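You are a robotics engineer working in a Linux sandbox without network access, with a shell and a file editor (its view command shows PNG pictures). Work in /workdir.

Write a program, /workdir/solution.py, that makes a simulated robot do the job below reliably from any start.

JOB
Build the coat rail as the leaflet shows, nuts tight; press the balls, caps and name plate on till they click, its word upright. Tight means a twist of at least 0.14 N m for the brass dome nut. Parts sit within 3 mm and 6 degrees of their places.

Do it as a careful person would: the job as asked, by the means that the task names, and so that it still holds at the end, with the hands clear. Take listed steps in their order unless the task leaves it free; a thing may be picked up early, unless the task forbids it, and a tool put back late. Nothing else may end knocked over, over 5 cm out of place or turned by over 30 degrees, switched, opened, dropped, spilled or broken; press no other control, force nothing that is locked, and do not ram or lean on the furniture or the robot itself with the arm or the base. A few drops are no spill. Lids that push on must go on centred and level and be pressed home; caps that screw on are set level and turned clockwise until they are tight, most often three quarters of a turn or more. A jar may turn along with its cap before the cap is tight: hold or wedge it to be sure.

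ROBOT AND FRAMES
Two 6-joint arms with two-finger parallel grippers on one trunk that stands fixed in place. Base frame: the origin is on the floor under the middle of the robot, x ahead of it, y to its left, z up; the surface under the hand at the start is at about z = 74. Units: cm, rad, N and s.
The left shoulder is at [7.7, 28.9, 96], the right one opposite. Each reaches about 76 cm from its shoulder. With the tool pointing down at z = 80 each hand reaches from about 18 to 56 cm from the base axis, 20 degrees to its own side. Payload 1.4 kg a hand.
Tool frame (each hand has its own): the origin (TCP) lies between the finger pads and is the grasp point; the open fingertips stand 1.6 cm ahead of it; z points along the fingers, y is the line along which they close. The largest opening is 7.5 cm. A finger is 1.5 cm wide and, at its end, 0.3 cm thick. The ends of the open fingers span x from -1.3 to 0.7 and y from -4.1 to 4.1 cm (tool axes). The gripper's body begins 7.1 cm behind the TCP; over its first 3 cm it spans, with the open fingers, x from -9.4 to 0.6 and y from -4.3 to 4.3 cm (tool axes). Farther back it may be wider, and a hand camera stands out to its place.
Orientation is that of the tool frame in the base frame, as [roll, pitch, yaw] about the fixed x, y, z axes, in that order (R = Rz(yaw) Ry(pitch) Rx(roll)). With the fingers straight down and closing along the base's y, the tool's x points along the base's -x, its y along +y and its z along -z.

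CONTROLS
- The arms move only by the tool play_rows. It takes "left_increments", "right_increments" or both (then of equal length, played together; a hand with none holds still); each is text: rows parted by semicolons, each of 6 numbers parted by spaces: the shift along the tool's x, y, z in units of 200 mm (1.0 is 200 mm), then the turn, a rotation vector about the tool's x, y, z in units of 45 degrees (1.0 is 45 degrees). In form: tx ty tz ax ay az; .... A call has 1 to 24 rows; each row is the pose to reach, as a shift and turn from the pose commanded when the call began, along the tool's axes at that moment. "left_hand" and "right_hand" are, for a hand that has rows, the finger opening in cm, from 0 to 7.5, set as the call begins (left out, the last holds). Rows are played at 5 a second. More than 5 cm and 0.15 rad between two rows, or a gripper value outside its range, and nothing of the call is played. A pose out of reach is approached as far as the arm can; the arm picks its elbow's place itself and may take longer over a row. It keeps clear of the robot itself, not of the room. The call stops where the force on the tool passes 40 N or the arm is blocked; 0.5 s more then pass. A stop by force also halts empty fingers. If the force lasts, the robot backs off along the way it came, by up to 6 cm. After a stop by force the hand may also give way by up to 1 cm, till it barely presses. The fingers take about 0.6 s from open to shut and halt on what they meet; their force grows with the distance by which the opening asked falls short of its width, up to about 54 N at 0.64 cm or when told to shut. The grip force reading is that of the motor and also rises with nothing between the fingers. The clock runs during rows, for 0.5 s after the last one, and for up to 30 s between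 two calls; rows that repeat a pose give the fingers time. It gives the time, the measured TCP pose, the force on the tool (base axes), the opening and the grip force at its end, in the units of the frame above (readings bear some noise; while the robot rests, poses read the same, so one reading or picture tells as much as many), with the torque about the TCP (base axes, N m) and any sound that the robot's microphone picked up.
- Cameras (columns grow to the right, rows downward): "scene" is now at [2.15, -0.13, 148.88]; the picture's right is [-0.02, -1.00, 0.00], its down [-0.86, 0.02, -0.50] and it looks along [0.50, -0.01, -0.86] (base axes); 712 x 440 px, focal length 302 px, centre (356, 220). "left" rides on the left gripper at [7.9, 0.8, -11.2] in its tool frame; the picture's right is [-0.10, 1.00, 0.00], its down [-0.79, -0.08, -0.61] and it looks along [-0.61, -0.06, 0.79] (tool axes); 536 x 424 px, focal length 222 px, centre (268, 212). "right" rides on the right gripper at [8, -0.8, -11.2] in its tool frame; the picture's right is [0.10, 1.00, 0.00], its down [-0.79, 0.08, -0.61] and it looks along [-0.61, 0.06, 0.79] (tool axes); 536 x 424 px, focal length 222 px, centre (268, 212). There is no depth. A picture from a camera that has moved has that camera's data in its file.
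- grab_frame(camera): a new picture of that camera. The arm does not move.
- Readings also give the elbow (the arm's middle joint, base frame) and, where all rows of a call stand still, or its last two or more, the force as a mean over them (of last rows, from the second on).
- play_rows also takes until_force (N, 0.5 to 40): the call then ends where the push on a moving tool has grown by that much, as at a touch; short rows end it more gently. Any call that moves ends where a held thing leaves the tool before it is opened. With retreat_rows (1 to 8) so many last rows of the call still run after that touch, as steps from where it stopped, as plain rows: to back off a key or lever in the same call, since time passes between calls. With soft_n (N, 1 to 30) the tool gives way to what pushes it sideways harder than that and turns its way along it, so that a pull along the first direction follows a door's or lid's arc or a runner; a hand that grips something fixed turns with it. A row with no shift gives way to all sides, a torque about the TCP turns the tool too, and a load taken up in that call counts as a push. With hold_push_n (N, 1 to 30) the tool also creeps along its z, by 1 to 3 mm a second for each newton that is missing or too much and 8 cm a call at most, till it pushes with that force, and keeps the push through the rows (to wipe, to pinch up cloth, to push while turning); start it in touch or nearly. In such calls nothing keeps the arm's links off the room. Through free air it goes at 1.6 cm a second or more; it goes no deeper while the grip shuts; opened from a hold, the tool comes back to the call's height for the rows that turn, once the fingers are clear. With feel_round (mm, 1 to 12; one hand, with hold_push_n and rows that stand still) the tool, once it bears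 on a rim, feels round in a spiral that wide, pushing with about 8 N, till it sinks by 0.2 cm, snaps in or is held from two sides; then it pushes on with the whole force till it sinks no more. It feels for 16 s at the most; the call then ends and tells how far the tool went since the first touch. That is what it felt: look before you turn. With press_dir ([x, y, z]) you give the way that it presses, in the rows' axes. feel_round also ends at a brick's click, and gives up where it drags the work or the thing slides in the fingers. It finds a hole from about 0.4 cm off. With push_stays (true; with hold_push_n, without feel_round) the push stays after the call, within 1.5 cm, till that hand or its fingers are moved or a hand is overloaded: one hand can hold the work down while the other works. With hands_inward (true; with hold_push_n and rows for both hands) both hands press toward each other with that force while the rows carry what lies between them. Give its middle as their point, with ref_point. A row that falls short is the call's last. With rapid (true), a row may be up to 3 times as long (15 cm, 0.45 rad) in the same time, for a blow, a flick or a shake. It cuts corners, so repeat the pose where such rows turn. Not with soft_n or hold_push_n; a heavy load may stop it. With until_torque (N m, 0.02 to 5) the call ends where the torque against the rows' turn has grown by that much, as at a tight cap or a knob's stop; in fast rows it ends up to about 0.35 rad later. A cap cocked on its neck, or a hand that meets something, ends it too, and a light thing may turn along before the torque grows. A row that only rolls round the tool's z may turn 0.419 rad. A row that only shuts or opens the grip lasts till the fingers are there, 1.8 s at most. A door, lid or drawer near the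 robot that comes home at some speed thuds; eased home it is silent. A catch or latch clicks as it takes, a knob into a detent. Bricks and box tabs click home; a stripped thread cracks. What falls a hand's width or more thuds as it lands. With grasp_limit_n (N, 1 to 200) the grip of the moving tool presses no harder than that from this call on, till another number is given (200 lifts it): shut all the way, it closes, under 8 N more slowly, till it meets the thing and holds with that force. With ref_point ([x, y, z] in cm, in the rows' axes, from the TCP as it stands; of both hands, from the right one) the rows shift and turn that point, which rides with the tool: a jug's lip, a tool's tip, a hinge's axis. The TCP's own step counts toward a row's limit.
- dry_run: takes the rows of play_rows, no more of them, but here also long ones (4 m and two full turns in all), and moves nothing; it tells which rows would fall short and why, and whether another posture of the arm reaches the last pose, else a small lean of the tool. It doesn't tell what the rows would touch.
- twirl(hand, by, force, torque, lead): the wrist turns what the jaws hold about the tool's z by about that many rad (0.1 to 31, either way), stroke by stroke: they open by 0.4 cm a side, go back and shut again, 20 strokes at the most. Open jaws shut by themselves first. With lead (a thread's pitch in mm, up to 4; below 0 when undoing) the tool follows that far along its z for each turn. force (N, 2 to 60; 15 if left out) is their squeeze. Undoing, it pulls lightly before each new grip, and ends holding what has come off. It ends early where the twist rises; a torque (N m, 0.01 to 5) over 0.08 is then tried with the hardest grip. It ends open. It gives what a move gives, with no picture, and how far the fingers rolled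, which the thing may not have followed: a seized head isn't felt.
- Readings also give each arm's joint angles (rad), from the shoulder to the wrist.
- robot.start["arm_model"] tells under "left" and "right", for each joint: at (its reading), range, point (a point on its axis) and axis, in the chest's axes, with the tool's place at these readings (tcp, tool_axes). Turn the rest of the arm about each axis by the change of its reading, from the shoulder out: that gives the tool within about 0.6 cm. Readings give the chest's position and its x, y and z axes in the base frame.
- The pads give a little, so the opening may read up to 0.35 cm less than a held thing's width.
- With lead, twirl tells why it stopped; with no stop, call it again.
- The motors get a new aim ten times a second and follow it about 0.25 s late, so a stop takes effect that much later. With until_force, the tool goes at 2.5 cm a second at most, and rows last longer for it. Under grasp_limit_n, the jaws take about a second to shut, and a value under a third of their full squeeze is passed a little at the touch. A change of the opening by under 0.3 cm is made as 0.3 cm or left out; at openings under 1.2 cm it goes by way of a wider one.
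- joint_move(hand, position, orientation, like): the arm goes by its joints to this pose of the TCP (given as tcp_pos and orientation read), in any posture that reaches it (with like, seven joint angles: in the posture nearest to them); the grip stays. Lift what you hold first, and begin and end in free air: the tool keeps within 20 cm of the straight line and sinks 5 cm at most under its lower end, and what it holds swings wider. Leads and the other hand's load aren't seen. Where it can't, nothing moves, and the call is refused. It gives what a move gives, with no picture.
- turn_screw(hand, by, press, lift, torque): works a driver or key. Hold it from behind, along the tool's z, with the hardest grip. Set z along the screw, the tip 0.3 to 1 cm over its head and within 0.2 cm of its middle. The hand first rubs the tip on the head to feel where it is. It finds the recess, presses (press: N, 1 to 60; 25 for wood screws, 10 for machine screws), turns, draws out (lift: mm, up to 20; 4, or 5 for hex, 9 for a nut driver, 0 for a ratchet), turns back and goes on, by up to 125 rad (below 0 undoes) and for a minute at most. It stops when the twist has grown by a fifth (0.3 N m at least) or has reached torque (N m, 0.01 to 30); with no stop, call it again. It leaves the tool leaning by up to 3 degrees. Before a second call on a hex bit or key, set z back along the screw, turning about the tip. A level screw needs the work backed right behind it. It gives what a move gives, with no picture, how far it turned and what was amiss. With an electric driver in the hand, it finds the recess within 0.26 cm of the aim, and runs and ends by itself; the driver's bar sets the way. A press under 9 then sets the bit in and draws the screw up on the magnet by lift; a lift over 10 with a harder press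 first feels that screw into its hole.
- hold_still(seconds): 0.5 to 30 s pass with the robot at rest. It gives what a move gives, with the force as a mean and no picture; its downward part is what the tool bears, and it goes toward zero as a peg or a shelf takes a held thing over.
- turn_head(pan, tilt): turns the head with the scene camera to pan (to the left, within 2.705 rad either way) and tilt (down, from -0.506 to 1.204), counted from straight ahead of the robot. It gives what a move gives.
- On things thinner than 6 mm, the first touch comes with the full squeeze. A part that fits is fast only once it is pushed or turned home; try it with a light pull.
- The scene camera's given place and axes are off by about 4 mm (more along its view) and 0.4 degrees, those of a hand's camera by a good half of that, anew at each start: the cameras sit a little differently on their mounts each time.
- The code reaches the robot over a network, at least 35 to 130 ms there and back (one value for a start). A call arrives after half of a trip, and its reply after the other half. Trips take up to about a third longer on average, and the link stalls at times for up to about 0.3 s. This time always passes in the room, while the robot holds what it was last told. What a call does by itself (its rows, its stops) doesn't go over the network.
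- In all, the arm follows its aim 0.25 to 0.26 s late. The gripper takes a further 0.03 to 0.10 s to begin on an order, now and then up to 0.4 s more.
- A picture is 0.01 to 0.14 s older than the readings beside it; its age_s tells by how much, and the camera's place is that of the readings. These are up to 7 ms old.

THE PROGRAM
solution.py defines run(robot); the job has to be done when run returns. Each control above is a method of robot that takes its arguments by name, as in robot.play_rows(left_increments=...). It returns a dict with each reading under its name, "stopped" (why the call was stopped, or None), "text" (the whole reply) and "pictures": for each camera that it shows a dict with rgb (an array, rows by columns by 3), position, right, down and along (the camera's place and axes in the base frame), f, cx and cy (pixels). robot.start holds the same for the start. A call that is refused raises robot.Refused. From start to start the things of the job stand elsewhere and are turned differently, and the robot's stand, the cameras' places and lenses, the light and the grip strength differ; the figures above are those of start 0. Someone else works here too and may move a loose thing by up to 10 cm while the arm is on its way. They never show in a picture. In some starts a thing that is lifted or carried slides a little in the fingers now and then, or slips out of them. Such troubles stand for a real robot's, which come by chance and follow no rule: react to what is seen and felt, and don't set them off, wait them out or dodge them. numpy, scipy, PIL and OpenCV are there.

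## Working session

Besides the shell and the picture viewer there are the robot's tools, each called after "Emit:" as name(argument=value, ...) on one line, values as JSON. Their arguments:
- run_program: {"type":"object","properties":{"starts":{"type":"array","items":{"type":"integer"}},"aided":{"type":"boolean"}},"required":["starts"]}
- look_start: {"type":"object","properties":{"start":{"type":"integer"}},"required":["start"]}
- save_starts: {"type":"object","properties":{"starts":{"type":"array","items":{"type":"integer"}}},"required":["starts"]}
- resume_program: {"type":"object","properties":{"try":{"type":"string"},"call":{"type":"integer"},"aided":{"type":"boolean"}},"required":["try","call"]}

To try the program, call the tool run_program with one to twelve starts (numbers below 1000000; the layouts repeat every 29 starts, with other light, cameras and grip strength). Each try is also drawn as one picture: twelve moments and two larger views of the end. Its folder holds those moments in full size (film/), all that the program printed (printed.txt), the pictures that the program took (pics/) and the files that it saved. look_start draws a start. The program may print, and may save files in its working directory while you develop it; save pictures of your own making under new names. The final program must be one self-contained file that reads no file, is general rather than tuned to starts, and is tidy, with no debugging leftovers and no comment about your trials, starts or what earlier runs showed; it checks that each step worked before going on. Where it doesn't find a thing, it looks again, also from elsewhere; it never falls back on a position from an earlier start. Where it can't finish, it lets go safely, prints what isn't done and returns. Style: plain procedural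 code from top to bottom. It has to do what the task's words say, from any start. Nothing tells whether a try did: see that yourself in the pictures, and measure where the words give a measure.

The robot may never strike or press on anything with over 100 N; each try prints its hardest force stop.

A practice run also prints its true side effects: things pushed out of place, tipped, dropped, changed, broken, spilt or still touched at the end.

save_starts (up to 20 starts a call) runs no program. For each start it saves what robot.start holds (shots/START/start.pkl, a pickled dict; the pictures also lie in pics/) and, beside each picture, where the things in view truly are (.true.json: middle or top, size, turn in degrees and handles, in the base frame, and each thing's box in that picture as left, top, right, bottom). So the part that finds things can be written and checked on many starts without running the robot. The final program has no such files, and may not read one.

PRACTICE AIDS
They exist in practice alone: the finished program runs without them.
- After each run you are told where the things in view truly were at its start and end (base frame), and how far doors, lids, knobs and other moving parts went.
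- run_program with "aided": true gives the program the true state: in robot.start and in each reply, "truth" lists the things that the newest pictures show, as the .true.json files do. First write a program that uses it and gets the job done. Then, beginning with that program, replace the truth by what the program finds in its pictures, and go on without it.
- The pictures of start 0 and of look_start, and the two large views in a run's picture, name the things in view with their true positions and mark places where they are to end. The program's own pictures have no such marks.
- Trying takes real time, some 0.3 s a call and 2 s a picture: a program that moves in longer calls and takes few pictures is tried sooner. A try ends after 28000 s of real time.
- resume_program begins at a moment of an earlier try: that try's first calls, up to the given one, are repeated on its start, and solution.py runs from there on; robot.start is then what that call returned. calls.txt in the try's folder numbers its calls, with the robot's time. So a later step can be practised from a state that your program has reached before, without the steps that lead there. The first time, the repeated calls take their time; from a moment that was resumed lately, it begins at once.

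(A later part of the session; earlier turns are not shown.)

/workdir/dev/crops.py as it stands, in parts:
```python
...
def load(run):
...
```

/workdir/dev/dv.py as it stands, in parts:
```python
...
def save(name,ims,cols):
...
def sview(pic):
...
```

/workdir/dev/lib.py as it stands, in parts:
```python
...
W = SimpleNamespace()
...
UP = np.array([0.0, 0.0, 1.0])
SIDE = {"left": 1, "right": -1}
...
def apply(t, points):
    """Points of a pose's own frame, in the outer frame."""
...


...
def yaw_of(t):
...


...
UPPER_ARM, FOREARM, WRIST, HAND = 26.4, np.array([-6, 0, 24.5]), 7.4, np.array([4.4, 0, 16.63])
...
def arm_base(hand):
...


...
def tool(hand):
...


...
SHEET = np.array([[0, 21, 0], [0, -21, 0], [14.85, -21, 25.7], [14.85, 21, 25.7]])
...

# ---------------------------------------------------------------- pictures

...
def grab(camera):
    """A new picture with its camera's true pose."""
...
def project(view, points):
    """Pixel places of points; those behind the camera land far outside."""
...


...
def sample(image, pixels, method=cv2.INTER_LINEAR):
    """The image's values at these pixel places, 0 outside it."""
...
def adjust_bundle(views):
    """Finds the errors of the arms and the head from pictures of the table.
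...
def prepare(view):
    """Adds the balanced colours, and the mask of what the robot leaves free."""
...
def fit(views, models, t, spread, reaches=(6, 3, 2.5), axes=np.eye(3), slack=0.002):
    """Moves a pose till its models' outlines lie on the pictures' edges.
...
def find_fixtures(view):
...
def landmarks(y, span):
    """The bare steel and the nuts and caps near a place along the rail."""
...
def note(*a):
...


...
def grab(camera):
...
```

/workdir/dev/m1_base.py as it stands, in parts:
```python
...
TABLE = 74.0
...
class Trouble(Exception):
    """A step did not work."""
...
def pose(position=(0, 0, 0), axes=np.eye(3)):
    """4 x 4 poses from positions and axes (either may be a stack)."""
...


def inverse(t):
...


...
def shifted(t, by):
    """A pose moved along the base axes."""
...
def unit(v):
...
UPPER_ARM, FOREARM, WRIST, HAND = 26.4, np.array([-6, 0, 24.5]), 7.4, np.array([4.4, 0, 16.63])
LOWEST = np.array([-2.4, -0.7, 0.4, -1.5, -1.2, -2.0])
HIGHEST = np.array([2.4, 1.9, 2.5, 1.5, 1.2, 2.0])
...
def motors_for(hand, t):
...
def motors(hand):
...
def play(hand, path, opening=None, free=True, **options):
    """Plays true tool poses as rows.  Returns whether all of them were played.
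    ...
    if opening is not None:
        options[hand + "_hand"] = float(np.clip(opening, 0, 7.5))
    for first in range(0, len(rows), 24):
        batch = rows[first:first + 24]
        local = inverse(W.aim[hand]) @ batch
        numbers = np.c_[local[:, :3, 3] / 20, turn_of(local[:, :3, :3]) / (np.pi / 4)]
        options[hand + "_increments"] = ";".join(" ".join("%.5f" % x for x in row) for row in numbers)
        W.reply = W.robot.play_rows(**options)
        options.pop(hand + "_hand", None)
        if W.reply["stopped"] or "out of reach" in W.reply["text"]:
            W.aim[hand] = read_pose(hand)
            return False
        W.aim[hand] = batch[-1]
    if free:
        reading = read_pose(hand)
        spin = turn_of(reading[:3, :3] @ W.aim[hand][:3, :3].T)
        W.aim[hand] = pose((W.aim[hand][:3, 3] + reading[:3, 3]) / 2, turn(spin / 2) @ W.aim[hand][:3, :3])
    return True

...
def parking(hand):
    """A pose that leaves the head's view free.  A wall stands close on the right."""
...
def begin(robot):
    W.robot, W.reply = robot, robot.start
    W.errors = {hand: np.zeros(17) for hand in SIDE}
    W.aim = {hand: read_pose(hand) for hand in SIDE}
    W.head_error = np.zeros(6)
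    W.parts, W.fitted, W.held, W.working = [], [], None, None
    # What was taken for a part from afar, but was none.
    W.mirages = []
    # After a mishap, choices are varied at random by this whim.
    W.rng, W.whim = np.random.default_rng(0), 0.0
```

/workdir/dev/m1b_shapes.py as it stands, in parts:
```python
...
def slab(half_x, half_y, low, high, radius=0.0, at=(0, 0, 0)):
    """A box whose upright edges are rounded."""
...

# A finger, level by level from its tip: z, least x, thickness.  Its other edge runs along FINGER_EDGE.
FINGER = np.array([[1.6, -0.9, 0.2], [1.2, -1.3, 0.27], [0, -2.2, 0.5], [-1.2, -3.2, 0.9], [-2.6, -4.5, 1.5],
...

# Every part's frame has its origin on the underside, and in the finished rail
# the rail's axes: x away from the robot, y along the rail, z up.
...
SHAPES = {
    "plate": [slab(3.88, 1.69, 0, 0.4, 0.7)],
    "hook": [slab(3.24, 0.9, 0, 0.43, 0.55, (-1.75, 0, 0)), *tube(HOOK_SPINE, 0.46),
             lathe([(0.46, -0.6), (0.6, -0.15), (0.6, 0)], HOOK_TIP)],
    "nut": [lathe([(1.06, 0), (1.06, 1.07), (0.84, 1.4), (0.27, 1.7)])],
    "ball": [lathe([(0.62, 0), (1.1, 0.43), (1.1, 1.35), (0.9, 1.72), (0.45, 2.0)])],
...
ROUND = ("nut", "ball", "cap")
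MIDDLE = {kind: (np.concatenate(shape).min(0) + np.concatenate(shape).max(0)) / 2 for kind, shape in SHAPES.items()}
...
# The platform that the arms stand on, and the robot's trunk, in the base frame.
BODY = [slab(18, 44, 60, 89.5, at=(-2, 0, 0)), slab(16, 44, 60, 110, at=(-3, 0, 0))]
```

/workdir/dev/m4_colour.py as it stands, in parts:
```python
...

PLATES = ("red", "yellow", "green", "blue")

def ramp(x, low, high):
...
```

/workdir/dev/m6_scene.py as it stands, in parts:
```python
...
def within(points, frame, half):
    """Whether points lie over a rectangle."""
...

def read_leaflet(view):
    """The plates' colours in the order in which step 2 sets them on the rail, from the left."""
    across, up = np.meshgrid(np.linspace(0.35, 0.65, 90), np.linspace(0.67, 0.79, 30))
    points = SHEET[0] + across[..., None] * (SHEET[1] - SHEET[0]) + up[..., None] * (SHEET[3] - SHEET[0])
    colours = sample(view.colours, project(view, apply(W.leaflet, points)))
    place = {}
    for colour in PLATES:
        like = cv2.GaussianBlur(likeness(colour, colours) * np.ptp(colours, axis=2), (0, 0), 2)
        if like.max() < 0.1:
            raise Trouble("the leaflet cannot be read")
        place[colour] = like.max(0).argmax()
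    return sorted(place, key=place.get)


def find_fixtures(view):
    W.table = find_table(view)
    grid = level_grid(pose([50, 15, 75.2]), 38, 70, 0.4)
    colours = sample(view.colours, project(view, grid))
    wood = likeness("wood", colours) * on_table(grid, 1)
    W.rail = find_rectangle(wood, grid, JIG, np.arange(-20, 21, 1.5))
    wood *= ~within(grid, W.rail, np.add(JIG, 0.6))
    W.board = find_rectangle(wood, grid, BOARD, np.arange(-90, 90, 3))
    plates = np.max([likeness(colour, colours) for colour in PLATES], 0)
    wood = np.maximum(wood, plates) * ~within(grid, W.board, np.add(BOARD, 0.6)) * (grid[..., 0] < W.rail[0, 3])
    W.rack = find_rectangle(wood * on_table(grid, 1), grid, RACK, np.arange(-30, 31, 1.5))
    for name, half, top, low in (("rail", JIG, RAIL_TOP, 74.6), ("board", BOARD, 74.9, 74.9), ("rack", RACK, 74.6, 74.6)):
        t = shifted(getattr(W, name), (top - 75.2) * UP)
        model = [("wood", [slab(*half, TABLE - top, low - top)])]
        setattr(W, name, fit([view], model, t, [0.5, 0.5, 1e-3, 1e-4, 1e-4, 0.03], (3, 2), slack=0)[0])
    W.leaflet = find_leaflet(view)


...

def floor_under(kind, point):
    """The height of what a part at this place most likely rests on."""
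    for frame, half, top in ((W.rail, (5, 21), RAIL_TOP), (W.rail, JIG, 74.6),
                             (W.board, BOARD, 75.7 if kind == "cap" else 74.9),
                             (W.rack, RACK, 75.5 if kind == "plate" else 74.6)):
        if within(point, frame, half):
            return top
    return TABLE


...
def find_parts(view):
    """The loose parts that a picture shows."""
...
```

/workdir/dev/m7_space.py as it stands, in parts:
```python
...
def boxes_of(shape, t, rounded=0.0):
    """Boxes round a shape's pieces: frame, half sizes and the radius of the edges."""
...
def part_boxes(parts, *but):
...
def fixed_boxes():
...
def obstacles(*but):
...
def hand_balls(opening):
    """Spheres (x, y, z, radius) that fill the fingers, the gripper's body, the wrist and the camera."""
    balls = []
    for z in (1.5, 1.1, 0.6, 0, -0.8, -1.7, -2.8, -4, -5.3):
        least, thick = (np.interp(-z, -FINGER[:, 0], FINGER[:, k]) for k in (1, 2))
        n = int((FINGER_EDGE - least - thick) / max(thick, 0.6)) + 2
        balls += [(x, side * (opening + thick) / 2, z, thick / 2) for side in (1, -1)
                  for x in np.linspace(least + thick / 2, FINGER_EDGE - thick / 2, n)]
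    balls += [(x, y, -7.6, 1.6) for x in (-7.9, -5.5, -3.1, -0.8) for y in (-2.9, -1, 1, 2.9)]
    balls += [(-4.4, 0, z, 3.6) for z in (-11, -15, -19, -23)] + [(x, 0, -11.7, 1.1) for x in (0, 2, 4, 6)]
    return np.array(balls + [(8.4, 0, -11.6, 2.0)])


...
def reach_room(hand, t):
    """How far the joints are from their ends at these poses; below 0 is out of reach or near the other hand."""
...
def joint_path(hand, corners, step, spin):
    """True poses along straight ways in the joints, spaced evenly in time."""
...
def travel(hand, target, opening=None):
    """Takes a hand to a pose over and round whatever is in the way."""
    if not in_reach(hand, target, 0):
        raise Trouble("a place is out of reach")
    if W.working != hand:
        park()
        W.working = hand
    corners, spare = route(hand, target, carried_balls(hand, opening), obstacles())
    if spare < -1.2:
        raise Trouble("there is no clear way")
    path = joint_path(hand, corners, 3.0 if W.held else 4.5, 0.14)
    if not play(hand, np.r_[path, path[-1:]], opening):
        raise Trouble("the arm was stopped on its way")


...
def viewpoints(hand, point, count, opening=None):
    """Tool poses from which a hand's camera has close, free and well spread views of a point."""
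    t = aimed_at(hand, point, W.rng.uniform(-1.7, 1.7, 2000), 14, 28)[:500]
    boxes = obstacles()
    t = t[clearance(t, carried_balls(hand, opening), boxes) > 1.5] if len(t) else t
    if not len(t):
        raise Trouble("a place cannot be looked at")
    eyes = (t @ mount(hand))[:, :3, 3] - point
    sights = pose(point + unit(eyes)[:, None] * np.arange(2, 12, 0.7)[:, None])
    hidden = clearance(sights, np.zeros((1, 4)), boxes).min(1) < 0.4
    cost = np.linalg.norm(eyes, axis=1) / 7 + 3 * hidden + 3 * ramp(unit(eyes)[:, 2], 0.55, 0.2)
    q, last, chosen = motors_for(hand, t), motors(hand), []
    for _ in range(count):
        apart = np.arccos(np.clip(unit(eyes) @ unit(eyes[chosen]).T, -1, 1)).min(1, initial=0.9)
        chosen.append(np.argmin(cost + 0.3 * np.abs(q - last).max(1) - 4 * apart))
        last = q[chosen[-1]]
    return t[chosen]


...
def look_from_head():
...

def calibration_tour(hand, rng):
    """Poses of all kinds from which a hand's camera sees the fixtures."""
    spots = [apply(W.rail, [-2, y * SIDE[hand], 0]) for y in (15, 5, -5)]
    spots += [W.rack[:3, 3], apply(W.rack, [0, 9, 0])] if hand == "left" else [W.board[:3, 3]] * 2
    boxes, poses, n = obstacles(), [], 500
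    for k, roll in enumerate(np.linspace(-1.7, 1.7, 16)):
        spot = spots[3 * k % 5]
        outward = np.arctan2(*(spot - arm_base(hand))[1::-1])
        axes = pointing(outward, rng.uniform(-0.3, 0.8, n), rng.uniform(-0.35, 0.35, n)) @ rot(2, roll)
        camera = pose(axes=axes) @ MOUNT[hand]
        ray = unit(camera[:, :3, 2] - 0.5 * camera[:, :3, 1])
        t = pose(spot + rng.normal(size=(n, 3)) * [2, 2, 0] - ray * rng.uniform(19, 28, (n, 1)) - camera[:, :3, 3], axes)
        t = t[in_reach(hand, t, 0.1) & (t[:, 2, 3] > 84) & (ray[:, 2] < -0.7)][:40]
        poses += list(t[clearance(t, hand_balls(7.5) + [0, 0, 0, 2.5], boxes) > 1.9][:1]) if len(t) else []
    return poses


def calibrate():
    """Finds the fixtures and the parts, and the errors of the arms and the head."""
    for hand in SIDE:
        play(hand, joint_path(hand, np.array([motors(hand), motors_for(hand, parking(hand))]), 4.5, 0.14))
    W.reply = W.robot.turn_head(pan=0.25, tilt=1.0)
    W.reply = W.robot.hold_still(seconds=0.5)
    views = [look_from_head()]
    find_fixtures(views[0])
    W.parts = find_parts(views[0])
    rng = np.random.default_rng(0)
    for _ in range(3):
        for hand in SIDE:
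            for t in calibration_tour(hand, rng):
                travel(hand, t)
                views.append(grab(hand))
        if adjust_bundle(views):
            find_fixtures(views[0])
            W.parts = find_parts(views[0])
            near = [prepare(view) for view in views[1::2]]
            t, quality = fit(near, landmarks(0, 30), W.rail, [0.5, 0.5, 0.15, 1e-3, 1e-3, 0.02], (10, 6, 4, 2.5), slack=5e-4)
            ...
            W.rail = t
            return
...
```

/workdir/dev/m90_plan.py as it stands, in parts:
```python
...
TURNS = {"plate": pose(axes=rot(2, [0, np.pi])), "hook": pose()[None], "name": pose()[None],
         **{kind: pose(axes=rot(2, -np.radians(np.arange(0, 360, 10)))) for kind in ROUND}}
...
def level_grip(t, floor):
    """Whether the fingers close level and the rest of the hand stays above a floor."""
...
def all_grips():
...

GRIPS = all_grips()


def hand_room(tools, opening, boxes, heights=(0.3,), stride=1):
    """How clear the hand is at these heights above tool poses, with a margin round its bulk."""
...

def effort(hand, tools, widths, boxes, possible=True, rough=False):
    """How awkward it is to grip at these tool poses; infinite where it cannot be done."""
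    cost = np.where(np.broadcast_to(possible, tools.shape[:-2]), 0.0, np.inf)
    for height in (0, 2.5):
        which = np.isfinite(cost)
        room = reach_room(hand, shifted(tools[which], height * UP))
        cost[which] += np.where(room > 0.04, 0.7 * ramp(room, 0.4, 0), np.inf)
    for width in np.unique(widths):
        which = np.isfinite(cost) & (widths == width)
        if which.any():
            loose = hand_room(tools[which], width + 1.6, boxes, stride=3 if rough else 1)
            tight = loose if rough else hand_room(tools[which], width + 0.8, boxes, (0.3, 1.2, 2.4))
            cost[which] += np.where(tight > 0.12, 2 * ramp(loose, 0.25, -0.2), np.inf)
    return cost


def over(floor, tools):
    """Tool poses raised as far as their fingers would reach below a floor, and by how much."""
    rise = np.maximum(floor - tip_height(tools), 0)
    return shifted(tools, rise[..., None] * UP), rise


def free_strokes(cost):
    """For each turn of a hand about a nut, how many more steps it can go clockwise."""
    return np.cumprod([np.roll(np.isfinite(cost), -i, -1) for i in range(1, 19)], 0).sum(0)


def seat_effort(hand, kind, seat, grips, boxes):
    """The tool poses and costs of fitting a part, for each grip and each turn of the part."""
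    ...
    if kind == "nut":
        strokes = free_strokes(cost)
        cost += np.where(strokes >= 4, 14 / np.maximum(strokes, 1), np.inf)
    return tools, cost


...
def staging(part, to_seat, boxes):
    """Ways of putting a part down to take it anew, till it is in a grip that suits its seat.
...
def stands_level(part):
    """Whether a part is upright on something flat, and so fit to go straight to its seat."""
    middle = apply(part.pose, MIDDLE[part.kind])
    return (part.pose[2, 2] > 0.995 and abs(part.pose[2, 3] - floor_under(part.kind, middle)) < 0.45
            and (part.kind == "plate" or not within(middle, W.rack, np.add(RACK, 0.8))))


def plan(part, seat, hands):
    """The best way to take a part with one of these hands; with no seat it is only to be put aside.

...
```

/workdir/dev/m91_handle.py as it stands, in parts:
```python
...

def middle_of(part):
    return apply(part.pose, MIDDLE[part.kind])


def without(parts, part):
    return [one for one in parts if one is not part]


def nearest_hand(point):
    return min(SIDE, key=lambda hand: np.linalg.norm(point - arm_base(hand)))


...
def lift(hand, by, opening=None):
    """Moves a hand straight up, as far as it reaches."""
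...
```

```bash
cd /workdir/runs; grep -h "pull" 025_start1/log.txt 025_start4/log.txt 025_start0/log.txt 025_start3/log.txt| cut -c1-120; grep -h -B2 "body\|blocked" 02[45]_start*/log.txt | cut -c1-420 | head -40; grep -h -A3 "started" 025_start[14]/log.txt | cut -c1-170
```

```text
[225 320]    pull [0.041 0.069 0.259] [-3.  -0.3 -5.8]
[429 693]    pull [-0.142  0.175  0.169] [ 4.9  1.6 -5.3]
[205 286]    pull [ 0.043 -0.006  0.323] [-1.6  1.2 -6.3]
[369 610]    pull [-0.109  0.132  0.196] [ 0.5 -0.5  1.2]
[137 214]    pull [ 0.009 -0.     0.138] [-1.7  1.2  0.4]
[197 301]    pull [-0.338  0.307  0.096] [-3.2  0.7  1.1]
[257 387]    pull [-0.095  0.362  0.118] [-1.9 -0.4  2.6]
[367 556]    pull [ 0.011 -0.052  0.143] [-1.  -0.4  1.9]
[181 291]    pull [-0.348 -0.112  0.131] [-0.3  0.1  0.5]
[240 379]    pull [ 0.025 -0.02   0.211] [-0.7  1.1 -1.5]
[201 325] plan right staged 7.026 3.700 yaw -18 pitch 25 [2.2]
[203 331]    over [-0.072  0.031  0.015] 0.447
[204 331]    >> play_rows {} ["right hand out of reach, approached as far as the arm can: row 3 (row 3: the arm would meet the robot's body; short by 0.7 cm and 0.0 rad)"]
--
[243 392]    held [ 0.018 -0.002 -0.158] [ 0.  0. -0.] [0.438] 1.990
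[243 392]    put [31.134  2.5   75.1  ] tilt 90 0.000 6.254 0.000
[244 392]    >> play_rows {} ["left hand out of reach, approached as far as the arm can: row 18 (row 18: the arm would meet the robot's body; short by 0.7 cm and 0.0 rad)"]
--
[459 698]       truth [49.7, 39.5, 76.8] err [ 0.54  0.07 -0.07] yaw -91.000 tilt 0
[459 698] CHECKPOINT done plate 0 call 459 cpu 54 real 847
[463 704]    >> play_rows {'left_hand': 4.0} ['stopped in row 18 (left hand): the arm was blocked; the commanded pose is now the measured one']
[463 712] TROUBLE the arm was stopped on its way
[464 712]    >> play_rows {} ['stopped in row 3 (left hand): the arm was blocked; the commanded pose is now the measured one']
[465 713]    >> play_rows {} ['stopped in row 17 (left hand): the arm was blocked; the commanded pose is now the measured one']
[223 318]    started 1.92 [-0.085  0.017  0.474] F [-3.5  0.4  2.3] T [-0.02 -0.1   0.06] gap 2.050
[225 320]    pull [0.041 0.069 0.259] [-3.  -0.3 -5.8]
[228 328]    stroke 1.9 1.91 True [-0.054  0.127  0.423] F [2.7 0.3 2.8] T [-0.18  0.29  0.02] gap 2.080
[230 335]    stroke 3.8 1.91 True [-0.042  0.177  0.392] F [4.5 2.2 0. ] T [-0.21  0.38  0.06] gap 2.080
--
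[203 284]    started 2.09 [-0.09   0.049  0.487] F [-0.8  0.8  5.6] T [-0.05 -0.04  0.01] gap 2.050
[205 286]    pull [ 0.043 -0.006  0.323] [-1.6  1.2 -6.3]
[208 294]    stroke 2.1 2.09 True [-0.145  0.274  0.492] F [-3.4  1.  -0.2] T [ 0.11 -0.22  0.02] gap 2.050
[210 301]    stroke 4.2 2.09 True [-0.161  0.336  0.448] F [-5.4 -0.5 -0.5] T [ 0.12 -0.27  0.01] gap 2.050
```

```bash
cd /workdir/dev; export OMP_NUM_THREADS=1 OPENBLAS_NUM_THREADS=1
cat > t27.py <<'E'
from dv import *
ims=[];fx={}
for s in list(range(32))+[58]:
    st=pickle.load(open('/workdir/shots/%d/start.pkl'%s,'rb'))
    W.reply=st; W.errors={h:np.zeros(17) for h in SIDE}
    v=sview(st['pictures']['scene']); v.arms=[[arm_base(hand), W.reply[hand + "_elbow"], *apply(tool(hand), [-HAND - WRIST * UP, -HAND / 3])] for hand in SIDE]
    prepare(v)
    try:
        find_fixtures(v)
    except Trouble as e:
        print(s,e); continue
    fx[s]={k:getattr(W,k) for k in ('table','rail','rack','board','leaflet')}
    across, up = np.meshgrid(np.linspace(0.3, 0.7, 200), np.linspace(0.85, 0.6, 80))
    points = SHEET[0] + across[..., None] * (SHEET[1] - SHEET[0]) + up[..., None] * (SHEET[3] - SHEET[0])
    im=sample(v.rgb,project(v,apply(W.leaflet,points)),cv2.INTER_CUBIC).copy(); cv2.putText(im,str(s),(2,12),0,.45,(255,0,0),1); ims.append(im)
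    print(s,W.rail[:2,3].round(0),round(np.degrees(yaw_of(W.rail))),'r',round(np.hypot(W.rail[0,3]-6,30-abs(W.rail[1,3]))),end=' | ')
save('a',ims,6); pickle.dump(fx,open('fx.pkl','wb'))
E
python t27.py
```

```text
0 [54. 15.] 0 r 50 | 1 [53. 19.] 0 r 48 | 2 [44. 29.] 0 r 38 | 3 [49. 24.] 0 r 43 | 4 [54.  8.] -1 r 53 | 5 [44. 15.] 0 r 41 | 6 [48. 30.] 0 r 42 | 7 [45. 25.] 0 r 39 | 8 [48. 30.] 0 r 42 | 9 the rail, the rack or the peg board is not to be seen
10 [58. 16.] 0 r 54 | 11 [49. 20.] 0 r 44 | 12 [49. 31.] 0 r 43 | 13 [48. 23.] 0 r 43 | 14 the rail, the rack or the peg board is not to be seen
15 [44. 21.] 0 r 39 | 16 [50. 24.] 0 r 45 | 17 [49. 15.] 0 r 46 | 18 [43. 25.] 0 r 38 | 19 [48. 15.] 0 r 45 | 20 [66. -6.] 3 r 64 | 21 [53. 25.] 1 r 48 | 22 [ 51. -17.] 5 r 47 | 23 [49. 25.] 0 r 43 | 24 [44. 20.] 0 r 39 | 25 [53. 20.] 1 r 48 | 26 [44.  9.] 0 r 43 | 27 [54. 10.] 0 r 52 | 28 [44. 10.] 1 r 43 | 29 [55.  9.] 0 r 53 | 30 [54. 19.] 0 r 49 | 31 [43. 30.] 0 r 37 | 58 the rail, the rack or the peg board is not to be seen
```

View /workdir/v/a.png

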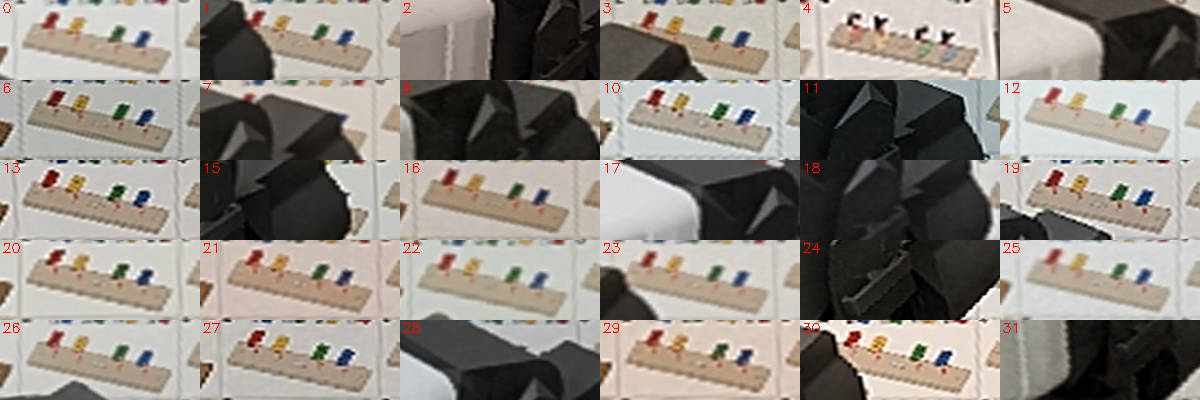

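```bash
cd /workdir/runs; sed -n 460,468p 025_start3/calls.txt | cut -c1-330; tail -8 025_start3/log.txt | cut -c1-200; cat 026_start3/log.txt | cut -c1-250 | head -20
```

```text
460 703.2 s play_rows
461 704.0 s play_rows
462 704.1 s grab_frame
463 711.7 s play_rows
464 713.4 s play_rows
465 717.9 s play_rows
466 719.1 s play_rows
467 720.5 s play_rows
[459 698] CHECKPOINT done plate 0 call 459 cpu 54 real 847
[463 704]    >> play_rows {'left_hand': 4.0} ['stopped in row 18 (left hand): the arm was blocked; the commanded pose is now the measured one']
[463 712] TROUBLE the arm was stopped on its way
[464 712]    >> play_rows {} ['stopped in row 3 (left hand): the arm was blocked; the commanded pose is now the measured one']
[465 713]    >> play_rows {} ['stopped in row 17 (left hand): the arm was blocked; the commanded pose is now the measured one']
[465 718] TROUBLE the arm was stopped on its way
[466 719] CHECKPOINT done hook 0 call 466 cpu 57 real 866
[467 720] END cpu 57 real 867
[3 7]    >> play_rows {'left_hand': 4.0} ['stopped in row 18 (left hand): the arm was blocked; the commanded pose is now the measured one']
[3 12] False [ 0.421  1.302  0.523  0.838 -0.318 -0.505] [-0.816 -0.293 -0.912] [ 3.8  2.1 -0.4] [0.01, 0.06, 0.0] [31.09, 41.2, 103.0]
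[6 12]    >> play_rows {} ['stopped in row 3 (left hand): the arm was blocked; the commanded pose is now the measured one']
[6 13] [ 0.421  1.344  0.375  0.983 -0.317 -0.505] [ 2.2  1.  -1. ]
[7 18] True [ 1.511  0.242  1.566  1.348 -0.006 -0.015] [ 0.089  0.24  -0.728] [ 0.3 -1.3 -0.7] [-0.01, -0.01, 0.03] [6.5, 38.29, 121.62]
[10 19] [ 1.513  0.248  1.474  1.453 -0.007 -0.016] [-0.6 -2.3 -1.6]
[11 19]    >> play_rows {'left_hand': 4.0} ['stopped in row 18 (left hand): the arm was blocked; the commanded pose is now the measured one']
[11 24] False [ 0.417  1.259  0.576  0.779 -0.315 -0.504] [ 0.034 -0.203  0.358] [4.1 1.9 0. ] [0.02, 0.0, 0.01] [30.78, 41.02, 104.11]
[14 24]    >> play_rows {} ['stopped in row 4 (left hand): the arm was blocked; the commanded pose is now the measured one']
[14 26] [ 0.417  1.286  0.428  0.947 -0.317 -0.505] [3.5 1.4 0.9]
[15 30] True [ 1.507  0.247  1.558  1.351 -0.005 -0.022] [ 0.259  0.35  -0.678] [ 0.2 -2.1 -1. ] [0.06, -0.01, -0.01] [6.51, 38.4, 121.6]
[18 32] [ 1.507  0.256  1.471  1.453 -0.004 -0.021] [-0.3 -1.9 -0.5]
[19 32]    >> play_rows {'left_hand': 4.0} ['stopped in row 18 (left hand): the arm was blocked; the commanded pose is now the measured one']
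[19 36] False [ 0.419  1.257  0.575  0.768 -0.31  -0.506] [ 0.324 -0.083  0.618] [1.1 0.1 0.2] [0.03, -0.05, 0.0] [30.78, 41.01, 104.2]
[22 36]    >> play_rows {} ['stopped in row 4 (left hand): the arm was blocked; the commanded pose is now the measured one']
[22 38] [ 0.419  1.326  0.357  0.982 -0.308 -0.503] [ 2.3  0.6 -0.6]
[23 43] True [ 1.513  0.236  1.581  1.333 -0.001 -0.02 ] [ 0.129  0.22  -0.958] [ 0.5 -1.9  0.1] [0.02, 0.02, -0.03] [6.5, 38.19, 121.67]
[26 44] [ 1.516  0.245  1.454  1.476 -0.001 -0.016] [ 1.1 -1.5 -1.6]
[26 44] END cpu 1 real 37
```

```bash
cd /workdir/dev; mkdir -p old; cp m*.py old/; python - <<'E'
import re
def sub(f,a,b,n=1):
    s=open(f).read(); assert s.count(a)>=1,(f,a); open(f,'w').write(s.replace(a,b) if n==0 else s.replace(a,b,n))
def cut(f,start,end,new=''):
    s=open(f).read(); i=s.index(start); j=s.index(end,i) if end else len(s); open(f,'w').write(s[:i]+new+s[j:])
sub('m1_base.py','LOWEST = np.array([-2.4, -0.7, 0.4,','LOWEST = np.array([-2.4, -0.7, 0.52,')
sub('m1_base.py','''        options.pop(hand + "_hand", None)
''','''        options.pop(hand + "_hand", None)
        W.snapped |= "snap" in W.reply["text"] or "click" in W.reply["text"]
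''')
sub('m1_base.py','W.parts, W.fitted, W.held, W.working = [], [], None, None','W.parts, W.fitted, W.held, W.working, W.snapped = [], [], None, None, False')
cut('m1b_shapes.py','# A finger, level by level',"# Every part's frame",'''# A finger, level by level from its tip: z, least x, its thickness there, and that at its other edge.
FINGER = np.array([[1.6, -0.9, 0.2, 0.2], [1.2, -1.3, 0.27, 0.27], [0, -2.2, 0.5, 0.5], [-1.2, -3.2, 0.8, 0.9],
                   [-2.6, -4.5, 1.15, 1.5], [-3.8, -6.0, 1.5, 2.2], [-4.8, -8.0, 1.8, 2.8], [-5.5, -9.4, 2.0, 3.2],
                   [-7.0, -9.4, 2.0, 3.2]])
FINGER_EDGE = 0.7


def finger_shape(opening):
    levels = [np.array([(x, opening / 2 + y, z) for x in (least, FINGER_EDGE) for y in (0, thick)])
              for z, least, _, thick in FINGER]
    return [np.r_[a, b] * [1, side, 1] for a, b in zip(levels, levels[1:]) for side in (1, -1)]


''')
sub('m1b_shapes.py','BODY = [slab(18, 44, 60, 89.5, at=(-2, 0, 0)), slab(16, 44, 60, 110, at=(-3, 0, 0))]','BODY = [slab(18, 45, 60, 90, at=(0.5, 0, 0)), slab(16, 44, 60, 110, at=(-3, 0, 0))]')
sub('m4_colour.py','PLATES = ("red"','# The back plates as the leaflet sets them on the rail, from the left.\nPLATES = ("red"')
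cut('m6_scene.py','def read_leaflet','def find_fixtures')
cut('m7_space.py','        least, thick = (np.interp','    balls += [(x, y, -7.6','''        least, thin, thick = (np.interp(-z, -FINGER[:, 0], column) for column in FINGER.T[1:])
        n = int((FINGER_EDGE - least - thick) / max(thin, 0.6)) + 2
        row = np.linspace((least + thin / 2, thin / 2), (FINGER_EDGE - thick / 2, thick / 2), n)
        balls += [(x, side * (opening / 2 + radius), z, radius) for side in (1, -1) for x, radius in row]
''')
sub('m7_space.py','''    if not play(hand, np.r_[path, path[-1:]], opening):
        raise''','''    if not play(hand, np.r_[path, path[-1:]], opening) and np.linalg.norm((tool(hand) - target)[:3, 3]) > 1.5:
        raise''')
sub('m7_space.py','''    cost = np.linalg.norm(eyes, axis=1) / 7 + 3 * hidden + 3 * ramp(unit(eyes)[:, 2], 0.55, 0.2)
    q, last, chosen = motors_for(hand, t), motors(hand), []
''','''    q, last, chosen = motors_for(hand, t), motors(hand), []
    cost = np.linalg.norm(eyes, axis=1) / 7 + 3 * hidden + 3 * ramp(unit(eyes)[:, 2], 0.55, 0.2) + 2 * ramp(q[:, 2], 1, 0.6)
''')
cut('m7_space.py','def calibrate():',None,'''def survey():
    """Finds the fixtures and the parts with the head, which then stays as it is.  Returns its picture."""
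    for pan, tilt in ((0.25, 1.0), (0.1, 1.05), (0.4, 0.95), (0.25, 1.15), (0.2, 0.85)):
        W.robot.turn_head(pan=pan, tilt=tilt)
        W.reply = W.robot.hold_still(seconds=0.5)
        view = look_from_head()
        try:
            find_fixtures(view)
        except Trouble:
            continue
        W.parts = find_parts(view)
        return view
    raise Trouble("the rail, the rack or the peg board is not to be seen")


def calibrate():
    """Finds the errors of the arms and the head, and with them the true places of the fixtures."""
    for hand in SIDE:
        play(hand, joint_path(hand, np.array([motors(hand), motors_for(hand, parking(hand))]), 4.5, 0.14))
    views = [survey()]
    for _ in range(3):
        for hand in SIDE:
            for t in calibration_tour(hand):
                try:
                    travel(hand, t)
                    views.append(grab(hand))
                except Trouble:
                    lift(hand, 3)
        if adjust_bundle(views):
            find_fixtures(views[0])
            W.parts = find_parts(views[0])
            near = [prepare(view) for view in views[1::2]]
            t, quality = fit(near, landmarks(0, 30), W.rail, [0.5, 0.5, 0.15, 1e-3, 1e-3, 0.02], (10, 6, 4, 2.5), slack=5e-4)
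            note("rail", (inverse(W.rail) @ t)[:3, 3], yaw_of(t) - yaw_of(W.rail), quality)
            W.rail = t
            return
    raise Trouble("the arms could not be calibrated")
''')
sub('m7_space.py','def calibration_tour(hand, rng):','def calibration_tour(hand):')
sub('m7_space.py','boxes, poses, n = obstacles(), [], 500','boxes, poses, n, rng = obstacles(), [], 500, W.rng')

# planner: soft cost of cramped grips
cut('m90_plan.py','def effort(','def over(','''def effort(hand, tools, widths, boxes, possible=True, rough=False):
    """How awkward it is to grip at these tool poses: above CRAMPED the fingers may scrape, infinite cannot be done."""
    cost = np.where(np.broadcast_to(possible, tools.shape[:-2]), 0.0, np.inf)
    for height in (0, 2.5):
        which = np.isfinite(cost)
        room = reach_room(hand, shifted(tools[which], height * UP))
        cost[which] += np.where(room > 0.04, 0.7 * ramp(room, 0.4, 0), np.inf)
    for width in np.unique(widths):
        which = np.isfinite(cost) & (widths == width)
        if which.any():
            loose = hand_room(tools[which], width + 1.6, boxes, stride=3 if rough else 1)
            tight = loose if rough else hand_room(tools[which], width + 0.7, boxes, (0.3, 1.2, 2.4))
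            scrape = np.where(tight > (0.12 if rough else -0.4), CRAMPED + 40 * (0.12 - tight), np.inf)
            cost[which] += 2 * ramp(loose, 0.25, -0.2) + np.where(tight > 0.12, 0, scrape)
    return cost


def opening_for(t, width, boxes):
    """How wide to open the fingers round a part at this tool pose."""
    for spare, margin in ((1.5, 0.18), (0.85, 0.05)):
        if hand_room(t[None], width + spare, boxes, (0.3, 1.2, 2.4))[0] > margin:
            return width + spare
    return width + 0.5


''')
sub('m90_plan.py','GRIPS = all_grips()','GRIPS = all_grips()\nCRAMPED = 8')
sub('m90_plan.py','np.roll(np.isfinite(cost), -i, -1)','np.roll(cost < CRAMPED + 6, -i, -1)')
sub('m90_plan.py','cost += np.where(strokes >= 4, 14 / np.maximum(strokes, 1), np.inf)','cost += np.where(strokes >= 3, 20 / np.maximum(strokes, 1), np.inf)')
cut('m90_plan.py','def plan(part',None,'''def take_effort(part, hands, boxes):
    """The tool poses and costs of taking a part, for each hand, each turn of the part and each grip."""
    kind, grips = part.kind, GRIPS[part.kind]
    lowest = apply(part.pose, np.concatenate(SHAPES[kind]))[:, 2].min()
    lying = shifted(part.pose, np.clip(floor_under(kind, middle_of(part)) - lowest, 0, 0.3) * UP)
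    tools = (lying @ TURNS[kind])[:, None] @ grips.pose
    boxes = boxes + (boxes_of(SHAPES[kind], lying, 0.9) if kind == "hook" else [])
    cost = np.array([effort(hand, tools, grips.width, boxes, level_grip(tools, TABLE) & (hand in hands)) for hand in SIDE])
    return tools, cost + grips.cost + 4 * np.abs(tools[..., 2, 1])


def in_the_way(part):
    """The loose parts that lie on a part, or else those that keep the fingers from it."""
    others = [one for one in without(W.parts, part) if np.linalg.norm(middle_of(one) - middle_of(part)) < 25]
    if part.kind in ("plate", "name"):
        riders = [one for one in others if one.kind in ROUND and middle_of(one)[2] > middle_of(part)[2] + 0.2
                  and within(middle_of(one), part.pose, SHAPES[part.kind][0].max(0)[:2] + 0.85)]
        if riders:
            return riders
    now = take_effort(part, SIDE, obstacles(part))[1].min()
    if now < CRAMPED:
        return []
    tools, free = take_effort(part, SIDE, fixed_boxes())
    _, turned, grip = np.unravel_index(free.argmin(), free.shape)
    return [one for one in others if free.min() + 4 < now and hand_room(
        tools[turned, grip][None], GRIPS[part.kind].width[grip] + 0.7, part_boxes([one]), (0.3, 1.2, 2.4))[0] < 0.12]


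def plan(part, seat, hands):
    """The best way to take a part with one of these hands; with no seat it is only to be put aside.

    The plan's places are None if the part can go straight to its seat."""
    kind, grips, boxes = part.kind, GRIPS[part.kind], obstacles(part)
    tools, take = take_effort(part, hands, boxes)
    take += W.rng.random(take.shape) * W.whim
    if not np.isfinite(take).any():
        return None
    to_seat, total = np.zeros((2, len(grips))), np.full(take.shape, np.inf)
    if seat is not None:
        to_seat = np.array([seat_effort(hand, kind, seat, grips, boxes)[1].min(1) for hand in SIDE])
        total = take + to_seat[:, None] if stands_level(part) else total
    places = onward = None
    if not total.min() < take.min() + to_seat.min() + 2.5:
        *ways, to_put = staging(part, to_seat, boxes)
        if (take + to_put[:, None]).min() < total.min():
            total, (places, onward) = take + to_put[:, None], ways
    if not np.isfinite(total.min()):
        return None
    hand, turned, grip = np.unravel_index(total.argmin(), total.shape)
    return SimpleNamespace(hand=list(SIDE)[hand], pose=part.pose @ TURNS[kind][turned], grip=grips[grip:grip + 1].copy(),
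                           opening=opening_for(tools[turned, grip], grips.width[grip], boxes),
                           places=places, onward=onward, cost=total.min())
''')
sub('m90_plan.py','''    middle = apply(part.pose, MIDDLE[part.kind])
    return (part.pose[2, 2] > 0.995''','''    middle = middle_of(part)
    return (part.pose[2, 2] > 0.993''')
sub('m6_scene.py','''def floor_under(''','''def middle_of(part):
    return apply(part.pose, MIDDLE[part.kind])


def without(parts, part):
    return [one for one in parts if one is not part]


def floor_under(''')
cut('m91_handle.py','def middle_of','def nearest_hand')
E
grep -n "without\|middle_of" m7_space.py | head; cat t14.py
```

```text
from dv import *
import glob
SEAT={"plate":(0.5,0),"hook":(STUD_X,.4),"nut":(STUD_X,.83),"ball":(STUD_X+HOOK_TIP[0],6.4),"cap":(0,0),"name":(0,0)}
def desc(t): 
    return 'y%.0f p%.0f'%(np.degrees(np.arctan2(-t[0,1],t[1,1])),np.degrees(np.arctan2(-t[2,0],-t[2,2])))
for s in sys.argv[1].split(','):
    run=sorted(glob.glob('/workdir/runs/02[3-5]_start%s'%s))[-1].split('/')[-1]; load_state(run); W.rng=np.random.default_rng(0); W.whim=0
    T=things(int(s)); out=[]; t0=time.time()
    for p in W.parts:
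        if p.kind in ('nut','ball'):
            c=apply(p.pose,MIDDLE[p.kind]); a=min([a for a in T if p.kind in a['name']],key=lambda a:np.linalg.norm(a['centre']-c))
            if np.linalg.norm(a['centre']-c)<2:
                p.pose=tilted(p.kind,np.array(a['centre']),rot(2,np.radians(a['yaw']))@rot(1,np.radians(a['tilt']))@UP)
    for kind in ("plate","hook","nut","ball","cap","name"):
        for k,y in enumerate(SCREWS if kind=='cap' else [0] if kind=='name' else STATIONS):
            seat=W.rail@pose([SEAT[kind][0],y,SEAT[kind][1]])
            cands=sorted([p for p in W.parts if p.kind==kind and (kind!='plate' or p.colour==PLATES[k])],key=lambda p:np.linalg.norm((p.pose-seat)[:3,3]))
            txt=''
            for p in cands:
                ok=False
                for n in range(6):
                    w=plan(p,seat,SIDE)
                    if w is None: txt+=' FAIL(%.0f,%.0f T%.0f Y%.0f)'%(*p.pose[:2,3],np.degrees(np.arccos(min(p.pose[2,2],1))),np.degrees(yaw_of(p.pose))); break
                    txt+=w.hand[0].upper()+('c' if w.grip.width[0]==1.2 else '')
                    if w.places is None: ok=True; txt+='%d'%np.round(np.degrees(np.arctan2(-w.grip.pose[0,2,0],-w.grip.pose[0,2,2])))+'(%.1f)'%w.cost; break
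                    tools,c,_=put_effort(w.hand,w.places,w.grip,obstacles(p)); c=c[:,0]+w.onward
                    if not np.isfinite(c.min()): txt+=' NOPUT'; break
                    P=w.places[c.argmin()]; ax=P[:3,2]*[1,1,abs(P[2,2])>.5] if kind in ROUND else None
                    if kind in ROUND and abs(P[2,2])>.5: ax=ax*UP+1e-9
                    p.pose=resting(kind,tilted(kind,np.zeros(3),ax)[:3,:3],apply(P,MIDDLE[kind])*[1,1,0]+TABLE*UP) if kind in ROUND else P
                if ok: break
            out.append(txt)
            if cands:
                W.parts=[q for q in W.parts if q is not p]; p.pose=seat; W.fitted.append(p)
        out.append('|')
    print(s,'rail %.0f,%.0f'%tuple(W.rail[:2,3]),' '.join(out),'%.0fs'%(time.time()-t0),flush=True)
```

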